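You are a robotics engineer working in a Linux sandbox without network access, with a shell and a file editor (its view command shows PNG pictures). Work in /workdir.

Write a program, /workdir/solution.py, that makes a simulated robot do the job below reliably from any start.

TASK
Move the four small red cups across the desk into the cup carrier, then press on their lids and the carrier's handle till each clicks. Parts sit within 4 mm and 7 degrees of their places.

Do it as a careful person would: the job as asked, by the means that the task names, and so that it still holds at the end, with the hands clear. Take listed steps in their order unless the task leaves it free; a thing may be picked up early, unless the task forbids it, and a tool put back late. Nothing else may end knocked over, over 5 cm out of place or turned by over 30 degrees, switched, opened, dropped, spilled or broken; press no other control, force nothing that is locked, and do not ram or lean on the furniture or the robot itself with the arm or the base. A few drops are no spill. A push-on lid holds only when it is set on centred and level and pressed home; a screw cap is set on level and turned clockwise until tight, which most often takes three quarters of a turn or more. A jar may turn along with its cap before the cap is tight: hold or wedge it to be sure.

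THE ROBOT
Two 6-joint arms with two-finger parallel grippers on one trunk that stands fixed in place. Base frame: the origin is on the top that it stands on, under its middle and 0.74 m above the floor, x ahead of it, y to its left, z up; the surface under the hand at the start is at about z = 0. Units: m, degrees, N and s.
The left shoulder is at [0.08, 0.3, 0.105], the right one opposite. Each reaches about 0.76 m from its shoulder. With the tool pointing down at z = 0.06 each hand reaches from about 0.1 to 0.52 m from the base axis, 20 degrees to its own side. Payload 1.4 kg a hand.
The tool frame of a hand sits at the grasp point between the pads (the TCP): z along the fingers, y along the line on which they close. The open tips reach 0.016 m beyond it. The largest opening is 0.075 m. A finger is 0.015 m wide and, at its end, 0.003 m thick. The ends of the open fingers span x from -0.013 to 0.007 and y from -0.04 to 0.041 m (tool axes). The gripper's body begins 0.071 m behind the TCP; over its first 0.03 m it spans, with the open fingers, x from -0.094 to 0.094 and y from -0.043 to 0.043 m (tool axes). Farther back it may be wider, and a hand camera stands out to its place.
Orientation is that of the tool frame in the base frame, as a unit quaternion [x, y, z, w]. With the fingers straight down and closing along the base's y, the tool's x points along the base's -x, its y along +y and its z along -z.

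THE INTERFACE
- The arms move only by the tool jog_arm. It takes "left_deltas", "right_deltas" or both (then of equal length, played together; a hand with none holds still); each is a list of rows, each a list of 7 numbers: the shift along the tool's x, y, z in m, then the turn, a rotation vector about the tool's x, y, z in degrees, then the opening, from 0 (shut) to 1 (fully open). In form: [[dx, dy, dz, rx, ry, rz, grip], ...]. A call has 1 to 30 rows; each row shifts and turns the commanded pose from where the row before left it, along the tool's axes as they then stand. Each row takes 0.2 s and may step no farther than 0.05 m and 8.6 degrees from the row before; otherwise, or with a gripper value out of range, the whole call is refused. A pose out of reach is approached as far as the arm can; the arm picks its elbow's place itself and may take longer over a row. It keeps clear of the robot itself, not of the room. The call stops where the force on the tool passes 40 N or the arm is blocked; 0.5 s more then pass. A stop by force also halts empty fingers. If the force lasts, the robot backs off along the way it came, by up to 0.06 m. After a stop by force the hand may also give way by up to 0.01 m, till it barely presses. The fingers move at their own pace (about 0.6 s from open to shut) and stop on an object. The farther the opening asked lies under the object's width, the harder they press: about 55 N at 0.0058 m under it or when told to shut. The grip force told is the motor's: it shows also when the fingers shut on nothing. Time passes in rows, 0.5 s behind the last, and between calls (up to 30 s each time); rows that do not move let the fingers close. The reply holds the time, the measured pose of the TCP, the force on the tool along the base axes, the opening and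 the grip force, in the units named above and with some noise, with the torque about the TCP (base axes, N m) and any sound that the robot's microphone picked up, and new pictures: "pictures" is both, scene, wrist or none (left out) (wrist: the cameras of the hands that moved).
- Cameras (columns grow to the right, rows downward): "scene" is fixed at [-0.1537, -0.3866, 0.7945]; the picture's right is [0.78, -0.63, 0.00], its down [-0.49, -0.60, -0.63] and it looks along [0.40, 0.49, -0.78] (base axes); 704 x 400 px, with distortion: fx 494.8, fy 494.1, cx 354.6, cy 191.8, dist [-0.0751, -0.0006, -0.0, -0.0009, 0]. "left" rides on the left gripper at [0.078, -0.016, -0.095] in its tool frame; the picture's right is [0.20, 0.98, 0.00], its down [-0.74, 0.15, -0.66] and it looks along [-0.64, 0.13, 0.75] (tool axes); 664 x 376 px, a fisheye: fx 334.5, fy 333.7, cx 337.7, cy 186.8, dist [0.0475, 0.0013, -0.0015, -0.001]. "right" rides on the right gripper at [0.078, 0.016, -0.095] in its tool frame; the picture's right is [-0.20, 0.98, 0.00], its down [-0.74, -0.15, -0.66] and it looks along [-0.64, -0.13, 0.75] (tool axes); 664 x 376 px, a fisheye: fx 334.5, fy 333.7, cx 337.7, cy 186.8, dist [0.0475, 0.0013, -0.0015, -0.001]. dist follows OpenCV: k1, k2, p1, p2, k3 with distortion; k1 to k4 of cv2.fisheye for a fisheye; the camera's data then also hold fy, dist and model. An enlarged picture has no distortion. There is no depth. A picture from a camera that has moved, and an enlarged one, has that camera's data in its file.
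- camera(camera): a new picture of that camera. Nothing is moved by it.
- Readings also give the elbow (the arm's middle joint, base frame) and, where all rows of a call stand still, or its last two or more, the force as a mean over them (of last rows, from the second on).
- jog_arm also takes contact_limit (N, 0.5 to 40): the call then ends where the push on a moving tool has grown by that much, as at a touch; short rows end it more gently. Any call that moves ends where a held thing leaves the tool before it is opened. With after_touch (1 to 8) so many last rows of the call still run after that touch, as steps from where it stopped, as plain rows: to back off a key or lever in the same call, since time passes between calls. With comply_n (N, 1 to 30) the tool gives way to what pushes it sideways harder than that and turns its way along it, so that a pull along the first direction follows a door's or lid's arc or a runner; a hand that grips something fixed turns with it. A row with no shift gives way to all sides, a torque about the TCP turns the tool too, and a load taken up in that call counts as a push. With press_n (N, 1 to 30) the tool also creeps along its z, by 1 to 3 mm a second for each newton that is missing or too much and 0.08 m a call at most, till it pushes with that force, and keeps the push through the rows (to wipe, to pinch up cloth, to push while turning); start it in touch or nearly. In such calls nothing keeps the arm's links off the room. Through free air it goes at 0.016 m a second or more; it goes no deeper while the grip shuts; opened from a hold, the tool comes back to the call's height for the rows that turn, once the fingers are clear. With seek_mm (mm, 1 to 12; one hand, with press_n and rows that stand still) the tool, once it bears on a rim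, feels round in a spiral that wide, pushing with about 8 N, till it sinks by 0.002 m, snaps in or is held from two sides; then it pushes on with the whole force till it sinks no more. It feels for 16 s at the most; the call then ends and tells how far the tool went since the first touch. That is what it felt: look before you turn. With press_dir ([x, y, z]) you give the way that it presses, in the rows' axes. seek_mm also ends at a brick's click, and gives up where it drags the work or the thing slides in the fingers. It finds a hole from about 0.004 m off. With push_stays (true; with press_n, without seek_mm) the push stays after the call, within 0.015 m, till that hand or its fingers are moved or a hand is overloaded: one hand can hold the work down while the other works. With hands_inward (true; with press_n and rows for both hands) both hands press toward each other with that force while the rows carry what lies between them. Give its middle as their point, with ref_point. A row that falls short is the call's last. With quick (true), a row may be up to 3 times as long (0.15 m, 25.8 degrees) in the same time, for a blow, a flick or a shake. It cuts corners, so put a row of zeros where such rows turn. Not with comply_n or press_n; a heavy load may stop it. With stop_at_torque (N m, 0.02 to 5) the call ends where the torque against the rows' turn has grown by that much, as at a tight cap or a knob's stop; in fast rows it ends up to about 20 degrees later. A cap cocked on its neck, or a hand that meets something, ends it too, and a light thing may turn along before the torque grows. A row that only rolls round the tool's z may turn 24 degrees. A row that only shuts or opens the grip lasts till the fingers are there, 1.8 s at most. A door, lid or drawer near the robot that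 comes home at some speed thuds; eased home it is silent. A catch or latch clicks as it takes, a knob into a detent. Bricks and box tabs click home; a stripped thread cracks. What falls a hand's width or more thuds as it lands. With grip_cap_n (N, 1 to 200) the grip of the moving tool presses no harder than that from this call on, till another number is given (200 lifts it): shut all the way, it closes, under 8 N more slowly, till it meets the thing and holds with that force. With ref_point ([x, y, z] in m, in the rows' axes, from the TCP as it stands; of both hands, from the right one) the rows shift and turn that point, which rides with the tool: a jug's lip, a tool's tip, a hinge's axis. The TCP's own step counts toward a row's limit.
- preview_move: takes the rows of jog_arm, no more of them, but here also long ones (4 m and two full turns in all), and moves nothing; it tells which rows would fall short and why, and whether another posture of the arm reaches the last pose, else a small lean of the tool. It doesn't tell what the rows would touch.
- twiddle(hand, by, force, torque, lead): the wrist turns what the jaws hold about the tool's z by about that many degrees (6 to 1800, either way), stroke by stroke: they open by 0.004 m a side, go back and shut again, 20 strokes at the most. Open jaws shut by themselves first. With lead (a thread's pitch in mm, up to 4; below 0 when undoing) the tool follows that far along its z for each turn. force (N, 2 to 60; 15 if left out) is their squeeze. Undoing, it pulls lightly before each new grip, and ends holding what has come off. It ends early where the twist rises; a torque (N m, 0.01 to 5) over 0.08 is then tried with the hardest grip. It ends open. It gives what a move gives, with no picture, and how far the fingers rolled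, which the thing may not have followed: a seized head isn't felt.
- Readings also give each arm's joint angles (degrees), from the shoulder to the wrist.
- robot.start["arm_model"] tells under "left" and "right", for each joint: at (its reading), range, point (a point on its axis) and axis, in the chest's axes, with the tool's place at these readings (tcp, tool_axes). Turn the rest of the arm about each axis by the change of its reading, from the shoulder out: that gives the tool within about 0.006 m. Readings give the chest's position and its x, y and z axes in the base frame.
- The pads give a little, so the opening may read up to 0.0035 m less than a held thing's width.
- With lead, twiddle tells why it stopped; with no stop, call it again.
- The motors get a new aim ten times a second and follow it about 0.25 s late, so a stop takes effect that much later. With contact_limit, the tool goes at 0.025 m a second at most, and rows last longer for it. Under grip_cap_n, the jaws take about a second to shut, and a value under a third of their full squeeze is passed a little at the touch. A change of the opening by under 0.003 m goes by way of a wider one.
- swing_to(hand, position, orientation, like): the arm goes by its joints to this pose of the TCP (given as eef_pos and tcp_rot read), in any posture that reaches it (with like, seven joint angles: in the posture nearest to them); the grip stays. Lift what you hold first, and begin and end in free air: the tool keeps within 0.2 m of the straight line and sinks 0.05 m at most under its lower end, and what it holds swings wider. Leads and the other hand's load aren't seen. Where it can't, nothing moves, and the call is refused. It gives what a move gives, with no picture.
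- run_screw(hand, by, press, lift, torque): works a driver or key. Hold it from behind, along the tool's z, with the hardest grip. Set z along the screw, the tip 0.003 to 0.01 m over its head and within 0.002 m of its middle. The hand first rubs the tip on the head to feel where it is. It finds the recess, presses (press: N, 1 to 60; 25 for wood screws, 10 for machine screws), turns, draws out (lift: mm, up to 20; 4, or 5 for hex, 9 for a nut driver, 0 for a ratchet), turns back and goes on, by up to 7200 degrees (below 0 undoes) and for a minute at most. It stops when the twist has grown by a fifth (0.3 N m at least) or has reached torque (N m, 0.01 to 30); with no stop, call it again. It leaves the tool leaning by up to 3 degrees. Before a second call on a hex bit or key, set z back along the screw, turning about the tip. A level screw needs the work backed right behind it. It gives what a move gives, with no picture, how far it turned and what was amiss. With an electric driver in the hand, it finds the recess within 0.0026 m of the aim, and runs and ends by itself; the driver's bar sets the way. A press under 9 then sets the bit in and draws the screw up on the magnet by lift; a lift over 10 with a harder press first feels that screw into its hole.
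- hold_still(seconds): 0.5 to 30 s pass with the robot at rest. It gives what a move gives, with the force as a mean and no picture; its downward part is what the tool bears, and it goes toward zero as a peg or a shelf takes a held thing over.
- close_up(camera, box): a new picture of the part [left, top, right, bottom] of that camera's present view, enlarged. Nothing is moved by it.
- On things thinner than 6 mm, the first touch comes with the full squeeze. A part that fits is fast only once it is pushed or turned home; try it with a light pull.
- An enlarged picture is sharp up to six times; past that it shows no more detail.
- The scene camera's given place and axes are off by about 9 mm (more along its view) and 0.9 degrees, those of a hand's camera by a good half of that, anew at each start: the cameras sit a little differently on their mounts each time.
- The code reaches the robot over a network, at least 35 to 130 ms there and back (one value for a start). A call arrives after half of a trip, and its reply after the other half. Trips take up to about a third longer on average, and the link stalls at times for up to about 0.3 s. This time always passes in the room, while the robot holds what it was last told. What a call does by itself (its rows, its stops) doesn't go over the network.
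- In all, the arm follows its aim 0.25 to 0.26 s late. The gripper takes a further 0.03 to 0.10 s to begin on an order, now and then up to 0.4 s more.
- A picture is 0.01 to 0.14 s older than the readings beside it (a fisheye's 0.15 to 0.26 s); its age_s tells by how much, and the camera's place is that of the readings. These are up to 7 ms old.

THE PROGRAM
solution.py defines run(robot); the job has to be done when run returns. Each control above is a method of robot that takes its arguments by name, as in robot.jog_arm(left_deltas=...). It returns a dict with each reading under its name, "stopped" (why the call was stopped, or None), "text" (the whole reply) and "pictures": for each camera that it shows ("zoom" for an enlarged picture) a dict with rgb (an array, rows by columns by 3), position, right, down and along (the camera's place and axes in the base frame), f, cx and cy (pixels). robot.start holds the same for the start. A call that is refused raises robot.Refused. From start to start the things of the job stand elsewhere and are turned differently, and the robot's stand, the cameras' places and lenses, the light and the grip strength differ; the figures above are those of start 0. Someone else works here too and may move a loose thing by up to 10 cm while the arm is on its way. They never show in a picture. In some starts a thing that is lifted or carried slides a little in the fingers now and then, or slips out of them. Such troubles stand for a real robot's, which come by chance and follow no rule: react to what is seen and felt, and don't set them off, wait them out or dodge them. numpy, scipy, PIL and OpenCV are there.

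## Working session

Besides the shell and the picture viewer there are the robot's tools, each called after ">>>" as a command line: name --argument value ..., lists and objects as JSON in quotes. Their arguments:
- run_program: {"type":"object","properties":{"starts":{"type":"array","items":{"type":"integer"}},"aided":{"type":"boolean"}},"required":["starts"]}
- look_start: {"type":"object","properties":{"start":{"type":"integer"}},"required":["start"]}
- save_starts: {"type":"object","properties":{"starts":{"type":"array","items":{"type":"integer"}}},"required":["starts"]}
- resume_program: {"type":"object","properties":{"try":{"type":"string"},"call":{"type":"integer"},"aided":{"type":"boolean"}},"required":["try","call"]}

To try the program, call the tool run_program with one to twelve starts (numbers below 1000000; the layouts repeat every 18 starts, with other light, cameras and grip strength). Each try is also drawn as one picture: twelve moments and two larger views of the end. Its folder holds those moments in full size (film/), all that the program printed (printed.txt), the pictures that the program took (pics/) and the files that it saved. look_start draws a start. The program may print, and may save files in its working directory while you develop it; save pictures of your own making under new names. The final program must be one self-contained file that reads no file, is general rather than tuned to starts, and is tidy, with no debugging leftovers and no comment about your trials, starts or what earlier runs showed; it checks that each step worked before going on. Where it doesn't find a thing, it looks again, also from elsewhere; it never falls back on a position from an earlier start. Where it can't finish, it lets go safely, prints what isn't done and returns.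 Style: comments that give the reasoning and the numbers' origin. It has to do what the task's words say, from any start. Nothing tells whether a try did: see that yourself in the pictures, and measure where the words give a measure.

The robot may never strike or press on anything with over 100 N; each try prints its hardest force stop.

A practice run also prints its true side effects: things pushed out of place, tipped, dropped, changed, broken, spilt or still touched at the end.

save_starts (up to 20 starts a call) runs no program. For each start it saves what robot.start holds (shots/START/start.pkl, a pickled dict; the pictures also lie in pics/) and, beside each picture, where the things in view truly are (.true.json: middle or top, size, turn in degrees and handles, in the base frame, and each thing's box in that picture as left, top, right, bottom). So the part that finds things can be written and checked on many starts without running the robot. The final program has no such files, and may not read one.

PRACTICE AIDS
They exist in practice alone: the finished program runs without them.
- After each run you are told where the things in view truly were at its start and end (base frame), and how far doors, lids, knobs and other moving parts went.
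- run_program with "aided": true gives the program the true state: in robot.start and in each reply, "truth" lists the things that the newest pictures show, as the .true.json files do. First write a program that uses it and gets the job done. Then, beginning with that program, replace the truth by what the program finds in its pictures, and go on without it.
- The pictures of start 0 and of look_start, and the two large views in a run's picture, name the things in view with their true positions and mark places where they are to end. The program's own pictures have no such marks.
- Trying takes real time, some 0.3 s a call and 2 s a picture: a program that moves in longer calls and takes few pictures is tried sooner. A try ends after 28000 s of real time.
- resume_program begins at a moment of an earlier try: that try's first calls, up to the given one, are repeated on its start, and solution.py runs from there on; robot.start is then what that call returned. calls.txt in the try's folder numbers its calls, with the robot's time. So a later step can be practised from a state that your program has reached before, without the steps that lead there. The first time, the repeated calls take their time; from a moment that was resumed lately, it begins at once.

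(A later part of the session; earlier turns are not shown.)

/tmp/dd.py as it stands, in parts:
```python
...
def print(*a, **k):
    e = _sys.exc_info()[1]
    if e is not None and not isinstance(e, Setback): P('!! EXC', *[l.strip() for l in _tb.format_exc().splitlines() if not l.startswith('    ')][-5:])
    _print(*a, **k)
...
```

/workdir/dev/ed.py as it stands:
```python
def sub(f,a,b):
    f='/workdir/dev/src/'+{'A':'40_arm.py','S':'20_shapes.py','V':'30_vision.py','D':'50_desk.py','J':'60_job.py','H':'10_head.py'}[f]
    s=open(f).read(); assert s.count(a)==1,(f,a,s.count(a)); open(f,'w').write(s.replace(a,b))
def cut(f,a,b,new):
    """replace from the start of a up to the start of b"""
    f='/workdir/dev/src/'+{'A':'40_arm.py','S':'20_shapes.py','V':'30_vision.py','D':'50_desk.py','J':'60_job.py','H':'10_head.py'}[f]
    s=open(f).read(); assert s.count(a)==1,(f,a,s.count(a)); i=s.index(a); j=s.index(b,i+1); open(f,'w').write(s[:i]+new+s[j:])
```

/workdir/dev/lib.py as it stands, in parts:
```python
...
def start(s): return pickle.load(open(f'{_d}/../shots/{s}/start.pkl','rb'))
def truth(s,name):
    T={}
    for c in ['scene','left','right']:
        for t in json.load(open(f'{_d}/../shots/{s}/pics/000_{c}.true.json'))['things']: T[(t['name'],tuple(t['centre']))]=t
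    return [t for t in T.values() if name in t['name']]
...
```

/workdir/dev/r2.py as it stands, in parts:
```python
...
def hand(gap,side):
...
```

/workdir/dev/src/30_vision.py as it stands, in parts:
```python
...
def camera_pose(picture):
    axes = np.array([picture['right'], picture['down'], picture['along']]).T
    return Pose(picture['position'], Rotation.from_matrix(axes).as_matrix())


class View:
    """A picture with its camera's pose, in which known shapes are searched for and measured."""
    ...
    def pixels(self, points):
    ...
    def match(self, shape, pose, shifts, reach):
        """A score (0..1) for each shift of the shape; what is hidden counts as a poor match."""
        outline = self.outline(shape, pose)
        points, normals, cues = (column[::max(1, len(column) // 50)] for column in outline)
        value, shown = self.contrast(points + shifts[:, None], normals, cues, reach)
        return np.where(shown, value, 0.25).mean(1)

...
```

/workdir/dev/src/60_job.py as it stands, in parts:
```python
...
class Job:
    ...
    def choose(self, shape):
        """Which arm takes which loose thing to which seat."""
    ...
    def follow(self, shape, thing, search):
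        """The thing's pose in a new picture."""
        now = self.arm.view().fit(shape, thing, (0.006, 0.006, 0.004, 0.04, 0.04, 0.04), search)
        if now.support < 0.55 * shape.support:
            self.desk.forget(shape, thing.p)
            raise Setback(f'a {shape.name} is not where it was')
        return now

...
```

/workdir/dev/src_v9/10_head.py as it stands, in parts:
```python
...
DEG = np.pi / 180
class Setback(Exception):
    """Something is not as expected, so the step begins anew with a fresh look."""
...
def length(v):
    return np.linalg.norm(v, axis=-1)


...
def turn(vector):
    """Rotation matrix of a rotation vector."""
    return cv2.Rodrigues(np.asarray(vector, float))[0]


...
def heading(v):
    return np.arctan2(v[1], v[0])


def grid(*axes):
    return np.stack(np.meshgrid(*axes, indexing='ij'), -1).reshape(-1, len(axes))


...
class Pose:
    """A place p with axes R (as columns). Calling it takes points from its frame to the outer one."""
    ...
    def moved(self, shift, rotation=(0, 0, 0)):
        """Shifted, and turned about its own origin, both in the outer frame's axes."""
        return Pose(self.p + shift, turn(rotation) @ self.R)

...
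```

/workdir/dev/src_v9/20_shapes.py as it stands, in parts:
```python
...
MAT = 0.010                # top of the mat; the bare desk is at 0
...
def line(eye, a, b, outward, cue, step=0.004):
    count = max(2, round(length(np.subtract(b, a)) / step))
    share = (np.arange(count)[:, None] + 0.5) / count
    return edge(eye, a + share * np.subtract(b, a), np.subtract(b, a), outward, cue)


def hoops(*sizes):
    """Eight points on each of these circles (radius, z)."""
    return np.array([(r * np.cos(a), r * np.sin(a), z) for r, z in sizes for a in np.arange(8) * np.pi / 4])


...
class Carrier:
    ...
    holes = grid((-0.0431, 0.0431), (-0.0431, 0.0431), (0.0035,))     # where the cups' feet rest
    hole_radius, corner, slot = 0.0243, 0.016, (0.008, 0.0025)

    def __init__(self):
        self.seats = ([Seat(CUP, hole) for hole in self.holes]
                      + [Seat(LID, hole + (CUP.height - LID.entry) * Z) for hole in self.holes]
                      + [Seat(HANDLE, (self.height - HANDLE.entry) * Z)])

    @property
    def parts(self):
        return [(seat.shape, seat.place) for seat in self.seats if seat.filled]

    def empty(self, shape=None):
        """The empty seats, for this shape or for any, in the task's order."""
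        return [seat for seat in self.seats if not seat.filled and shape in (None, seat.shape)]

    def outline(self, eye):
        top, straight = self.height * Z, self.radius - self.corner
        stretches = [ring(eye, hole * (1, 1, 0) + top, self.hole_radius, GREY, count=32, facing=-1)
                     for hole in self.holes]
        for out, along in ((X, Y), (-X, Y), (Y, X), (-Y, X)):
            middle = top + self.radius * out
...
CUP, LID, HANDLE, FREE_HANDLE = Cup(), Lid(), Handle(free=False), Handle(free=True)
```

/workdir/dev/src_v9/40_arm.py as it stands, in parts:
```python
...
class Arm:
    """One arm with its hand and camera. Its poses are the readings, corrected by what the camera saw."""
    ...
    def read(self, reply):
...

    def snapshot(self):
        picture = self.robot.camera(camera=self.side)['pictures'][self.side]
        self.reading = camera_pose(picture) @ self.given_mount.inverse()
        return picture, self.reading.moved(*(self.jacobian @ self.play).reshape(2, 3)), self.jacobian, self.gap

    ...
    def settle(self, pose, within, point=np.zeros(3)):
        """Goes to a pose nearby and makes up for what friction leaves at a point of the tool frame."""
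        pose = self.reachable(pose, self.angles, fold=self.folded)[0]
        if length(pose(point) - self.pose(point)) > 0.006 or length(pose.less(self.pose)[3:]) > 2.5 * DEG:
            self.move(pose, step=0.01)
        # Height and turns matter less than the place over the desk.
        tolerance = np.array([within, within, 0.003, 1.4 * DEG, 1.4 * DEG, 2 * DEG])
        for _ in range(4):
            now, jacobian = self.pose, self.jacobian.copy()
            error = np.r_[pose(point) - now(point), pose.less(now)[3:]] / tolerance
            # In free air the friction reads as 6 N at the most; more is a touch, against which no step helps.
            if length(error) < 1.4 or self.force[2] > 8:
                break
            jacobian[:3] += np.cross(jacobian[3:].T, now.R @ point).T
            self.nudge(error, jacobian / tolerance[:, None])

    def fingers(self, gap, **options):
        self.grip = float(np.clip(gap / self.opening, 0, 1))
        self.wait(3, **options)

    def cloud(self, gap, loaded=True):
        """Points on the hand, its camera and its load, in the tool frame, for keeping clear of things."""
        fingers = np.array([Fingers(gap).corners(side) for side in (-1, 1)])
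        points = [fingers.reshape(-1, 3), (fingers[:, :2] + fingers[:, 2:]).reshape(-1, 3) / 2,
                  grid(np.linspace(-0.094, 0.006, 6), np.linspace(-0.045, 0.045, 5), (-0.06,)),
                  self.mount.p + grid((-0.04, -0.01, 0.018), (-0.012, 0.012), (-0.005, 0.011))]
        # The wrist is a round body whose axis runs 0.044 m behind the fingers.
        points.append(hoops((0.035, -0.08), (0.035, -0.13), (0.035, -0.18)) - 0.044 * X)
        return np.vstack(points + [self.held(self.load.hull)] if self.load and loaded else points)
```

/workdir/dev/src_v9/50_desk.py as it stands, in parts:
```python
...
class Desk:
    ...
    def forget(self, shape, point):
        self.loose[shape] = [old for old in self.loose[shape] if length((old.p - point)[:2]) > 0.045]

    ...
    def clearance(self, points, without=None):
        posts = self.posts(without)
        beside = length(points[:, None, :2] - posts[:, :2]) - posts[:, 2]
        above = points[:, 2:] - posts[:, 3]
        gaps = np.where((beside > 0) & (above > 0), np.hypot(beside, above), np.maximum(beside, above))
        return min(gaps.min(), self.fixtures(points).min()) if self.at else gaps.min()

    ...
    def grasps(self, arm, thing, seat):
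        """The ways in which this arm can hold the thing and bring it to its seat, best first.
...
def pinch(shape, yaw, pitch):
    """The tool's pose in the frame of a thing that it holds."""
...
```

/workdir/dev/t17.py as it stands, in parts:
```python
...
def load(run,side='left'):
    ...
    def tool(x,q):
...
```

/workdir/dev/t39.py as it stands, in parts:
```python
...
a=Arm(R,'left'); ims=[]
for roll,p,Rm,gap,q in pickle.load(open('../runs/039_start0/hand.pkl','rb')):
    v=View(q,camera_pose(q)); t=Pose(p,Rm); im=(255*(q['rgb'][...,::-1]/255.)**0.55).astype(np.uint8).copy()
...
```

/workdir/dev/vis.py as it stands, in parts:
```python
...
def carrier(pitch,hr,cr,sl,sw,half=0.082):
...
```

View /workdir/dev/a.png

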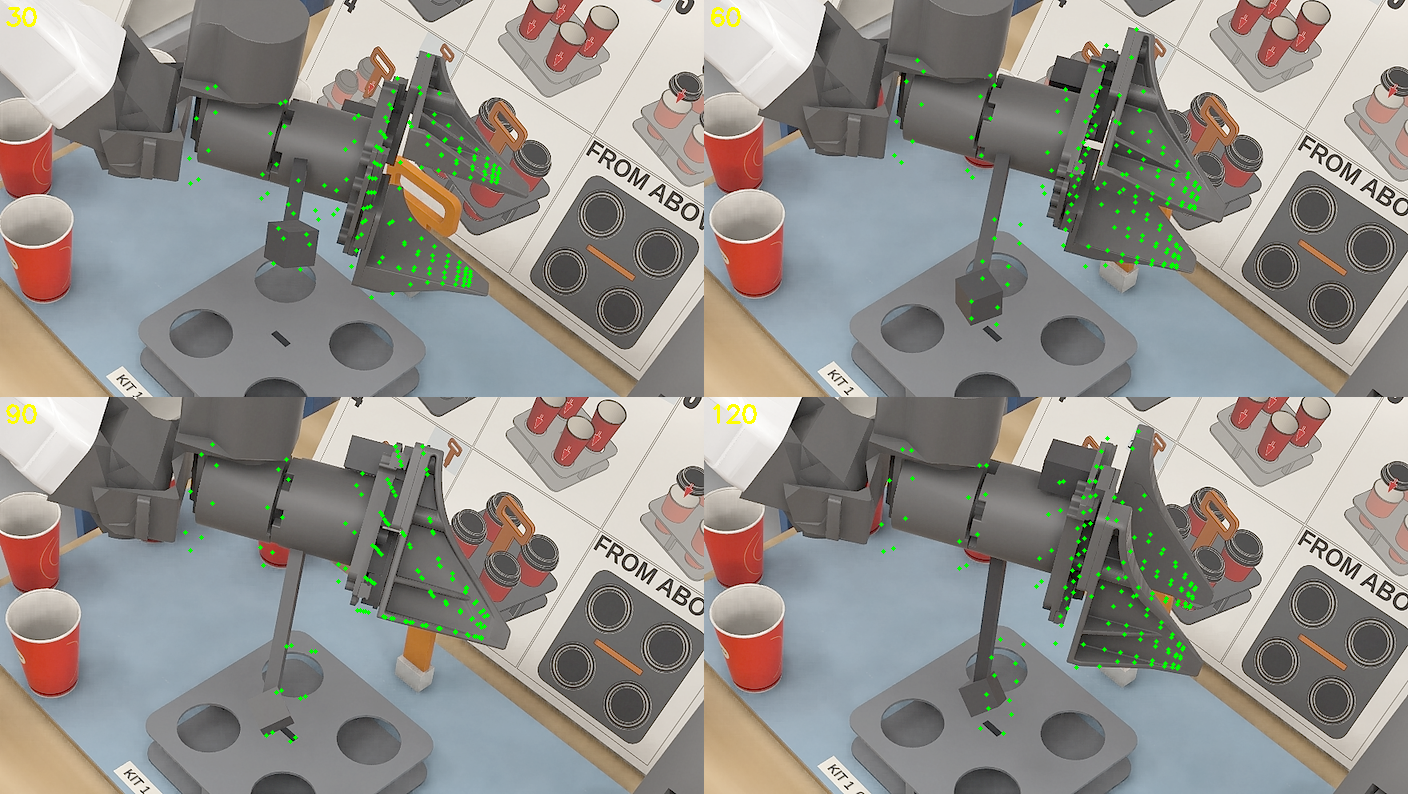

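```bash
cd /workdir/dev; cp -r src src_v10; cat src/[0-9]*.py > final_036.py; python3 - <<'E'
from ed import *
sub('A','''        points = [fingers.reshape(-1, 3), (fingers[:, :2] + fingers[:, 2:]).reshape(-1, 3) / 2,
                  grid(np.linspace(-0.094, 0.006, 6), np.linspace(-0.045, 0.045, 5), (-0.06,)),
                  self.mount.p + grid((-0.04, -0.01, 0.018), (-0.012, 0.012), (-0.005, 0.011))]
''','''        # The points on the fingers' faces lie under 0.015 m apart, or the thin handle would fit between them.
        faces = np.linspace(fingers[:, :2], fingers[:, 2:], 8)
        # Each finger's foot is a plate that goes on as wide for 0.02 m; a bar carries the camera.
        points = [faces.reshape(-1, 3), faces[..., -1, :].reshape(-1, 3) - 0.02 * Z,
                  grid(np.linspace(-0.094, 0.006, 6), np.linspace(-0.045, 0.045, 5), (-0.06,)),
                  self.mount.p + grid((-0.04, -0.01, 0.018), (-0.012, 0.012), (-0.005, 0.011)),
                  np.linspace((0, 0, -0.1), self.mount.p, 7)]
''')
E
cat > t40.py <<'E'
from lib import *
import sys
old={}; exec(open('final_036.py').read(),old)
CAR={**{k:(0.275,0.045) for k in (0,5,8,10,13)},**{k:(0.325,0.095) for k in (1,2,3,4,6,7,9,14,17)},11:(0.325,0.045),12:(0.325,0.045),15:(0.325,0.145),16:(0.275,0.245)}
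def plan(ns,s,jit=None):
    class R: start=start(s)
    J=ns['Job'](R); d=J.desk; P=ns['Pose']; d.at=P((*CAR[s],MAT),turn(np.pi/2*Z)); d.home=d.at.p; ref=Job(R); out=[]
    for sh,nm,h in ((ns['CUP'],'small red cup',0.038),(ns['LID'],'small black lid',0.008),(ns['HANDLE'],'carrier handle',0.059)):
        d.loose[sh]=[P(np.array(t['centre'])-h*Z+(0 if jit is None else jit.normal(0,0.003,3)*(1,1,0.3)),turn(np.pi/2*Z*(h>0.05))) for t in truth(s,nm)]
    for seat in list(d.carrier.seats):
        sh=seat.shape
        try: arm,thing,seat=J.choose(sh)
        except Exception as e: out.append((sh.name,str(e),0,0,0,0)); break
        hold=next(d.grasps(arm,thing,seat))[1]; tool=ns['gripping_frame'](sh,thing)@hold
        c=d.clearance(tool(getattr(ref,arm.side).cloud(0.075)),thing.p)
        out.append((sh.name,arm.side[0],np.round(thing.p[:2]*1e3).astype(int).tolist(),round(heading(-tool.R[:,0])/DEG),round(np.arccos(-tool.R[2,2])/DEG),round(c*1e3)))
        d.forget(sh,thing.p); seat.filled=True
    return out
if __name__=='__main__':
  for s in range(18):
    a,b=plan(old,s),plan(globals(),s)
    print(s,'old',[x for x in a if x[-1]<13],'\n   new',[x for x in b if x[-1]<13], 'changed' if a!=b else '')
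E
time python3 t40.py
```

```text
Still running in the background as job /tmp/bash_jobs.1000/f73dcedd2d0a (pid 12701).
```

```bash
cd /workdir/dev; cat > t41.py <<'E'
import glob,re,os,numpy as np
rows=[]
for d in sorted(glob.glob('../runs/0[23]*_start*')):
    if not os.path.exists(d+'/log.txt') or int(d.split('/')[-1][:3])<24: continue
    L=open(d+'/log.txt').read().split('\n'); k=0; last=None
    for i,l in enumerate(L):
        m=re.match(r'#(\d+) \S+ (.) (move|nudge)<\S+ n\d+ \[(.*?)\] F \[(.*?)\]',l)
        if m:
            F=list(map(float,m.group(5).split(',')))
            if m.group(3)=='move': e=list(map(float,re.search(r' err \[(.*?)\]',l).group(1).split(','))) if ' err ' in l else [0,0,0]
            last=(F[2],e[2])
        if 'preview_move' in l: k=0
        m=re.match(r'   v\d+ follow<take (\w+)',l)
        if m: rows.append((m.group(1),min(k,2),*last,d[-14:])); k+=1
for n in ('cup','lid','handle'):
    for k in range(3):
        r=[x for x in rows if x[0]==n and x[1]==k]; F=np.array([x[2] for x in r]); e=np.array([x[3] for x in r])
        print(n,k,len(r),'F',np.round(np.percentile(F,[50,95,99,100]),1),'err',np.round(np.percentile(e,[1,50,95,99,100]),1),sorted([x[2:] for x in r])[-2:])
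E
python3 t41.py
```

```text
cup 0 198 F [3.1 4.1 4.5 5.1] err [-4.5  0.5  3.3  3.9  4.2] [(4.5, 0.5, 's/029_start126'), (5.1, -4.9, 's/030_start205')]
cup 1 196 F [2.9 4.  4.3 4.5] err [-3.4  0.2  1.5  2.4  2.7] [(4.4, 0.0, 's/029_start119'), (4.5, -0.3, 's/029_start108')]
cup 2 620 F [2.9 3.8 4.2 4.8] err [-3.5  0.3  3.1  4.1  5.8] [(4.7, 3.8, 's/032_start234'), (4.8, -3.4, 'ns/026_start77')]
lid 0 162 F [2.5 3.6 3.9 6.7] err [-6.1 -0.2  3.9  6.2  7. ] [(4.1, 2.2, 's/029_start126'), (6.7, 5.0, '/037_start1034')]
lid 1 160 F [ 2.4  3.7  3.8 12.6] err [-6.7  0.4  4.1  6.1 16.1] [(3.9, 1.8, 's/032_start218'), (12.6, 16.1, '/037_start1034')]
lid 2 697 F [2.4 3.5 3.9 4.1] err [-5.9  0.3  3.6  5.6  9.7] [(4.0, 0.7, 'ns/025_start74'), (4.1, 0.4, 'ns/025_start76')]
handle 0 39 F [-0.4  3.2  4.7  5.5] err [-4.3 -0.2  2.7  5.1  5.9] [(3.3, -4.3, '/034_start1002'), (5.5, 2.1, 's/032_start218')]
handle 1 39 F [0.4 4.3 5.  5.2] err [-5.  -0.1  2.8  5.1  6. ] [(4.6, -0.0, 's/030_start203'), (5.2, -3.7, 'ns/029_start89')]
handle 2 178 F [1.4 3.6 3.9 4.3] err [-9.1 -0.3  4.5  7.7  9.5] [(4.0, 1.1, 'ns/024_start54'), (4.3, 1.4, 'ns/026_start88')]
```

```bash
J=/tmp/bash_jobs.1000/f73dcedd2d0a; cat $J/rc $J/stdout $J/stderr 2>&1 | cut -c1-260; ps aux | grep t40 | head -3; nproc; cd /workdir; diff solution.py dev/final_035.py >/dev/null && echo "solution = final_035"; grep -n "faces" dev/src/40_arm.py
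```

```text
0
0 old [] 
   new [] 
1 old [] 
   new [] 
2 old [('lid', 'l', [123, 27], -47, 5, 12)] 
   new [('lid', 'l', [123, 27], -47, 5, 12)] 
3 old [] 
   new [] changed
4 old [] 
   new [] 
5 old [] 
   new [] 
6 old [] 
   new [] 
7 old [] 
   new [] 
8 old [('lid', 'l', [340, -100], -25, 15, 11), ('lid', 'l', [439, -38], -57, 25, 4)] 
   new [('lid', 'l', [340, -100], -25, 15, 11), ('lid', 'l', [439, -38], -57, 20, 4)] changed
9 old [] 
   new [] 
10 old [('lid', 'l', [340, -100], -25, 15, 11)] 
   new [('lid', 'l', [340, -100], -25, 15, 11)] 
11 old [] 
   new [] changed
12 old [] 
   new [] 
13 old [('lid', 'l', [340, -100], -25, 15, 10)] 
   new [] changed
14 old [] 
   new [] 
15 old [] 
   new [] 
16 old [('lid', 'l', [429, 37], -50, 15, 10), ('lid', 'l', [22, 125], -12, 15, 6)] 
   new [('lid', 'l', [22, 125], -12, 15, 6)] changed
17 old [] 
   new [] 

real	13m36.798s
user	12m36.201s
sys	0m0.343s
agent    12748  0.0  0.0   4320  2644 ?        S    00:04   0:00 grep t40
2
solution = final_035
268:        # The points on the fingers' faces lie under 0.015 m apart, or the thin handle would fit between them.
269:        faces = np.linspace(fingers[:, :2], fingers[:, 2:], 8)
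271:        points = [faces.reshape(-1, 3), faces[..., -1, :].reshape(-1, 3) - 0.02 * Z,
```

```bash
cd /workdir/dev; cat > t42.py <<'E'
from lib import *
import itertools
class R: start=start(8)
J=Job(R); d=J.desk; d.at=Pose((0.275,0.045,MAT),turn(np.pi/2*Z)); d.home=d.at.p
for s in d.carrier.seats[:4]: s.filled=True
d.loose[HANDLE]=[Pose((0.415,0.045,0.012),turn(np.pi/2*Z))]
thing=Pose((0.439,-0.038,0.01)); d.loose[LID]=[thing]
for arm,seat in ((J.left,d.carrier.seats[4]),(J.right,d.carrier.seats[4])):
    t=time.time(); cl=arm.cloud(0.075)
    for cost,hold in itertools.islice(d.grasps(arm,thing,seat),5):
        tool=thing@hold; c=np.array([d.clearance(tool(p)[None],thing.p) for p in cl]); i=c.argmin()
        print(arm.side,round(cost,1),'yaw',round(heading(-tool.R[:,0])/DEG),'pitch',round(np.arccos(-tool.R[2,2])/DEG),'clear',round(c[i]*1e3),'at tool',cl[i]*1e3,'world',tool(cl[i])*1e3)
    print(len(cl),time.time()-t)
arm=J.right; cl=arm.cloud(0.075)
print('      ',*[f'{y:4d}' for y in range(-120,121,15)])
for arm in (J.left,J.right):
  cl=arm.cloud(0.075)
  for p in (0,10,20,30,40):
    print(arm.side[0],f'{p:4d}',*[f'{d.clearance((thing@pinch(LID,y*DEG,p*DEG))(cl),thing.p)*1e3:4.0f}' for y in range(-120,121,15)])
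E
timeout 200 python3 t42.py
```

```text
left 12.7 yaw -57 pitch 20 clear 4 at tool [-94.   65.5 -43. ] world [531.7 -59.9 102.5]
left 13.8 yaw -57 pitch 25 clear 4 at tool [ 12.9  -2.8 -99.2] world [404.3   9.8 114.3]
left 17.6 yaw -102 pitch 25 clear 2 at tool [  6.5 -37.5 -63. ] world [410.    6.8  84.2]
left 17.6 yaw -57 pitch 30 clear 1 at tool [   0.    0. -100.] world [408.    9.2 116.2]
left 20.8 yaw -87 pitch 20 clear -3 at tool [ 77.1 -16.8 -94.9] world [416.   70.2  92.7]
361 1.0360913276672363
right 12.6 yaw -40 pitch 25 clear 7 at tool [ 37.5  28.3 -84.1] world [400.2  32.2  90.2]
right 16.4 yaw 110 pitch 30 clear 4 at tool [  6.5 -65.5 -43. ] world [512.  -47.7  63.6]
right 16.8 yaw -40 pitch 20 clear 2 at tool [-94.   65.5 -43. ] world [534.1 -32.9 102.5]
right 17.4 yaw 125 pitch 25 clear 3 at tool [-94.   0. -60.] world [408.1   6.7 123.9]
right 17.5 yaw -40 pitch 30 clear 3 at tool [  6.   22.5 -60. ] world [421.8   6.1  78.6]
361 0.8625900745391846
       -120 -105  -90  -75  -60  -45  -30  -15    0   15   30   45   60   75   90  105  120
l    0   11    3   -3   -6  -19  -27  -29  -23  -11  -23  -29  -27  -19   -8   -6   -6  -10
l   10    7    3   -3   -7   -7  -13  -13   -6   -3   -6  -13  -13   -7   -6   -6   -3   -4
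l   20   -4    5   -3   -6    3    0  -13  -13   -5   -6   -6   -5   -6   -6   -6   -0   -2
l   30   -1   -7   -3   -6   -2   -1  -23  -17   -4   -6   -6   -5   -1   -6    0    5  -15
l   40   -5   -6   -6   -3   -9  -15  -26  -17   -4   -6   -6   -5    2    1    8    1  -19
r    0   13   11   11   -5  -19  -27  -29  -23  -11  -23  -29  -27  -19   -8   -6   -6  -10
r   10    7   11   11   -6   -7  -13  -13   -6   -3   -6  -13  -13   -7   -6   -6   -3   -4
r   20   -4    5   11   -5   -5   -2    1  -13  -13   -6   -6   -5   -6   -6   -6   -0   -0
r   30  -15   -7    3   -6   -4    5   -3  -24  -14   -6   -6   -5   -1   -6    0    5    4
r   40  -27   -6   -6   -6   -6  -11  -15  -26  -17   -6   -6   -5    2    1    8    1   -2
```

```bash
cd /workdir/dev; cat > t43.py <<'E'
from lib import *
class R: start=start(0)
a=Arm(R,'left'); ims=[]
D={r[0]:r for r in pickle.load(open('../runs/039_start0/hand.pkl','rb'))}
# rectify: sample the picture on a plane of the tool frame
def rect(roll,origin,u,v,su,sv,k=4000,shift=(0,0)):
    _,p,Rm,gap,q=D[roll]; V=View(q,camera_pose(q)); t=Pose(p,Rm)
    U,W=np.meshgrid(np.arange(*su,1/k),np.arange(*sv,1/k))
    P=origin+U[...,None]*u+W[...,None]*v
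    px=(V.pixels(t(P))+shift).astype(np.float32)
    im=cv2.remap((255*(q['rgb'][...,::-1]/255.)**0.5).astype(np.uint8),px,None,cv2.INTER_CUBIC)
    for x in np.arange(np.ceil(su[0]*50)/50,su[1],0.02):
        c=int((x-su[0])*k); cv2.line(im,(c,0),(c,im.shape[0]),(0,200,0),1); cv2.putText(im,f'{x*1e3:.0f}',(c+2,12),0,0.45,(0,255,255),1)
    for y in np.arange(np.ceil(sv[0]*50)/50,sv[1],0.02):
        c=int((y-sv[0])*k); cv2.line(im,(0,c),(im.shape[1],c),(0,200,0),1); cv2.putText(im,f'{y*1e3:.0f}',(2,c-2),0,0.45,(0,255,255),1)
    return im
sh=(24,12)
A=rect(90,np.array([0,-0.03,0]),Z,X,(-0.15,0.03),(-0.11,0.11),shift=sh)
B=rect(30,np.array([0.0065,0,0]),Z,-Y,(-0.15,0.03),(-0.11,0.11),shift=sh)
cv2.imwrite('a.png',np.hstack([A,B]))
E
python3 t43.py
```

```text
(no output)
```

View /workdir/dev/a.png

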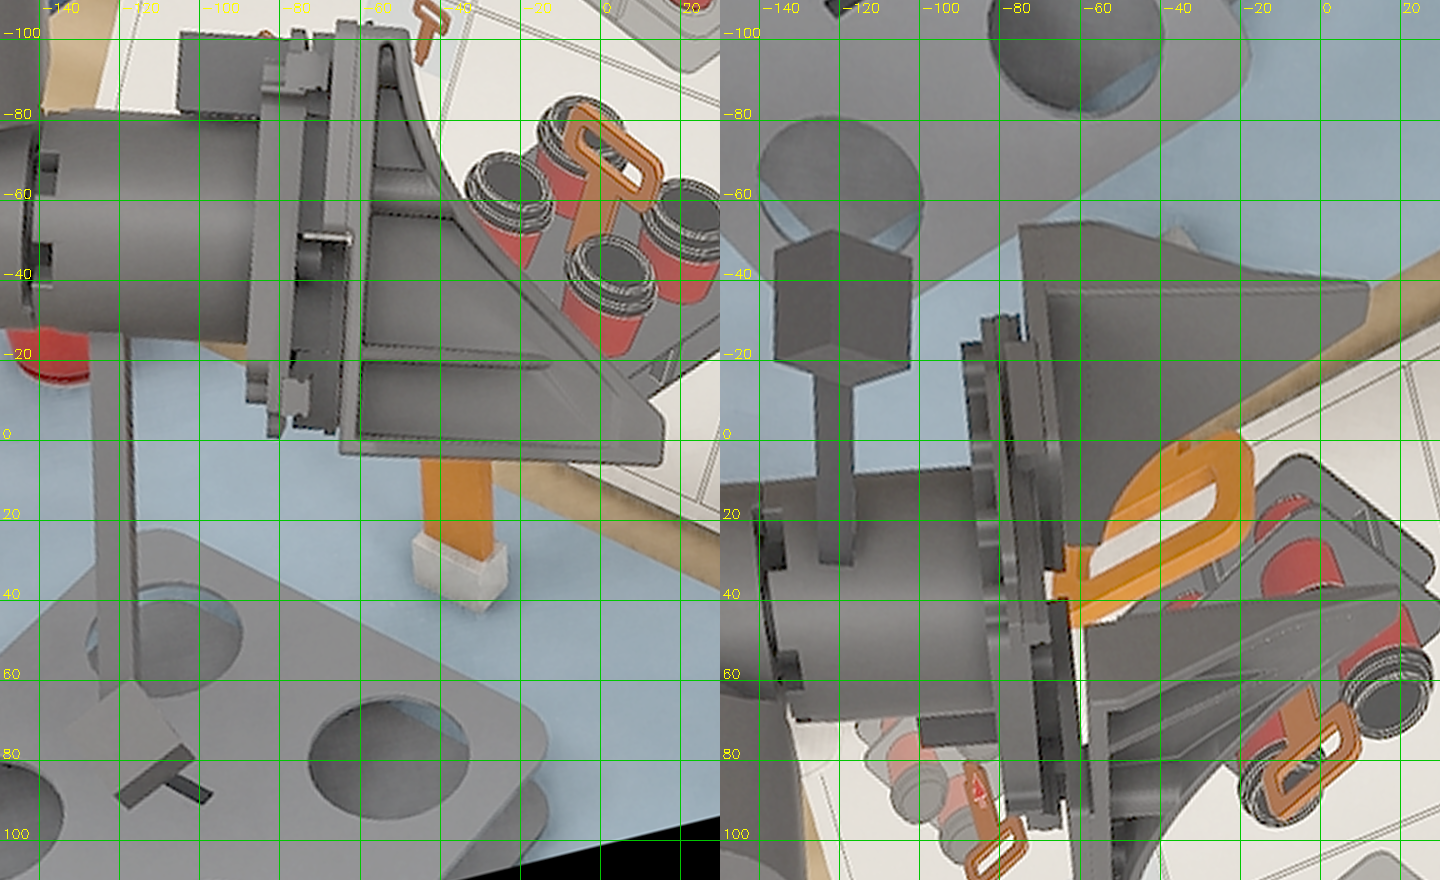

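```bash
cd /workdir/dev; python3 - <<'E'
from ed import *
sub('A','''                  np.linspace((0, 0, -0.1), self.mount.p, 7)]''','''                  np.linspace((0, 0, -0.115), self.mount.p - 0.02 * Z, 7)]''')
sub('A','''    def snapshot(self):''','''    @property
    def touching(self):
        """Whether the hand bears on something below it; in free air the friction reads as 6 N at the most."""
        return self.force[2] > 8

    def snapshot(self):''')
sub('A','''            # In free air the friction reads as 6 N at the most; more is a touch, against which no step helps.
            if length(error) < 1.4 or self.force[2] > 8:
''','''            if length(error) < 1.4 or self.touching:
''')
sub('J','''        """The thing's pose in a new picture."""
''','''        """The thing's pose in a new picture, after a step down toward it that nothing should have hindered."""
        if self.arm.touching:
            raise Setback(f'the hand met something on its way down to a {shape.name}')
''')
E
cat > t44.py <<'E'
from lib import *
import sys
old={}; exec(open('final_036.py').read(),old)
def exact(side,gap=0.075):
    T=np.array([(16,-7,2.5),(0,-21,3.5),(-10,-31,4),(-20,-42,5),(-30,-53,8),(-40,-65,11),(-50,-94,15),(-58,-94,17.5),(-68,-94,17.5)])/1e3
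    P=[(x,s*(gap/2+f*t),z) for z,b,t in T for x in np.linspace(b,0.0065,20) for s in (-1,1) for f in (0,1)]
    y=-0.016 if side=='left' else 0.016
    return np.vstack([P,grid(np.linspace(-0.094,0,16),np.linspace(-0.043,0.043,15),(-0.071,)),np.linspace((-0.02,0,-0.116),(0.065,y,-0.116),16),
        [(x,y+dy,z) for x,z in ((0.078,-0.1),(0.085,-0.11),(0.093,-0.118),(0.07,-0.11),(0.062,-0.118)) for dy in (-0.013,0,0.013)],hoops((0.032,-0.09),(0.032,-0.14))-0.048*X])
class R: start=start(8)
rng=np.random.default_rng(0)
for name,ns in (('old',old),('new',globals())):
  rng=np.random.default_rng(0); out=[]
  for k in range(14):
    P=ns['Pose']; J=ns['Job'](R); d=J.desk; n=lambda s: rng.normal(0,s,3)*(1,1,0.5)
    d.at=P(np.array((0.275,0.045,MAT))+n(0.002),turn(np.pi/2*Z)); d.home=d.at.p
    for s in d.carrier.seats[:4]: s.filled=True
    for s in d.carrier.seats[4:][:k%4]: s.filled=True
    H=P((0.415,0.045,0.012),turn(np.pi/2*Z)); L=P((0.439,-0.038,0.01))
    d.loose[ns['HANDLE']]=[H.moved(n(0.004))]; d.loose[ns['LID']]=[L.moved(n(0.003))]
    try: arm,thing,seat=J.choose(ns['LID'])
    except Exception as e: print(e); continue
    hold=next(d.grasps(arm,thing,seat))[1]; tool=L@hold
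    d.loose[ns['HANDLE']]=[H]; d.at=P((0.275,0.045,MAT),turn(np.pi/2*Z)); d.home=d.at.p
    out.append((arm.side[0],round(heading(-tool.R[:,0])/DEG),round(np.arccos(-tool.R[2,2])/DEG),round(1e3*d.clearance(tool(exact(arm.side)),L.p))))
  print(name,out)
E
time timeout 400 python3 t44.py
```

```text
old [('l', -56, 25, 7), ('l', -57, 25, 6), ('l', -57, 25, 7), ('l', -57, 25, 1), ('l', -56, 25, 7), ('l', -57, 25, 6), ('l', -57, 25, 6), ('l', -57, 20, 8), ('l', -56, 20, 9), ('l', -57, 30, -4), ('l', -57, 25, 6), ('l', -57, 25, 1), ('l', -57, 30, -4), ('l', -57, 20, 8)]
new [('l', -56, 25, 7), ('l', -57, 20, 8), ('l', -57, 30, -4), ('l', -57, 20, 9), ('l', -56, 30, -3), ('l', -57, 25, 6), ('l', -57, 25, 6), ('l', -57, 20, 8), ('l', -56, 20, 9), ('l', -102, 25, 0), ('l', -57, 20, 8), ('l', -57, 20, 8), ('l', -57, 25, 7), ('l', -57, 20, 8)]
real	0m16.782s
user	0m16.605s
sys	0m0.097s
```

```bash
cd /workdir/dev; ls; wc -l src/*; cat build.sh
```

```text
a.png
a1.png
b.png
base.py
build.sh
camcls.py
debug.py
drop.py
e1.py
e2.py
e3.py
e4.py
e5.py
ed.py
ev.py
f1.py
f10.py
f2.py
f3.py
f4.py
f5.py
f6.py
f7.py
f8.py
f9.py
final_033.py
final_035.py
final_036.py
good_024_debug.py
good_026_debug.py
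good_030_debug.py
good_032_debug.py
kin.py
lg.sh
lib.py
lids.py
m0.png
m1.png
m2.png
mont.py
p1.py
p2.py
p3.py
p4.py
p5.py
r1.py
r2.py
sheet.py
show.py
sm.py
src
src_v1
src_v10
src_v2
src_v3
src_v4
src_v5
src_v6
src_v7
src_v8
src_v9
t1.py
t10.py
t11.py
t12.py
t13.py
t14.py
t15.py
t16.py
t17.py
t18.py
t19.py
t2.py
t20.py
t21.py
t22.py
t23.py
t24.py
t25.py
t26.pkl
t26.py
t27.py
t28.py
t29.py
t3.py
t30.py
t31.py
t32.py
t33.py
t34.py
t35.py
t36.py
t37.py
t38.py
t39.py
t4.py
t40.py
t41.py
t42.py
t43.py
t44.py
t5.py
t6.py
t7.py
t8.py
t9.py
vis.py
x1.py
x2.py
x3.py
x4.py
x5.py
   88 src/10_head.py
  238 src/20_shapes.py
  160 src/30_vision.py
  283 src/40_arm.py
  178 src/50_desk.py
  507 src/60_job.py
 1454 total
#!/bin/bash
cd /workdir; cat dev/src/[0-9]*.py "$@" > solution.py; python3 -c "import ast;ast.parse(open('solution.py').read())"
```

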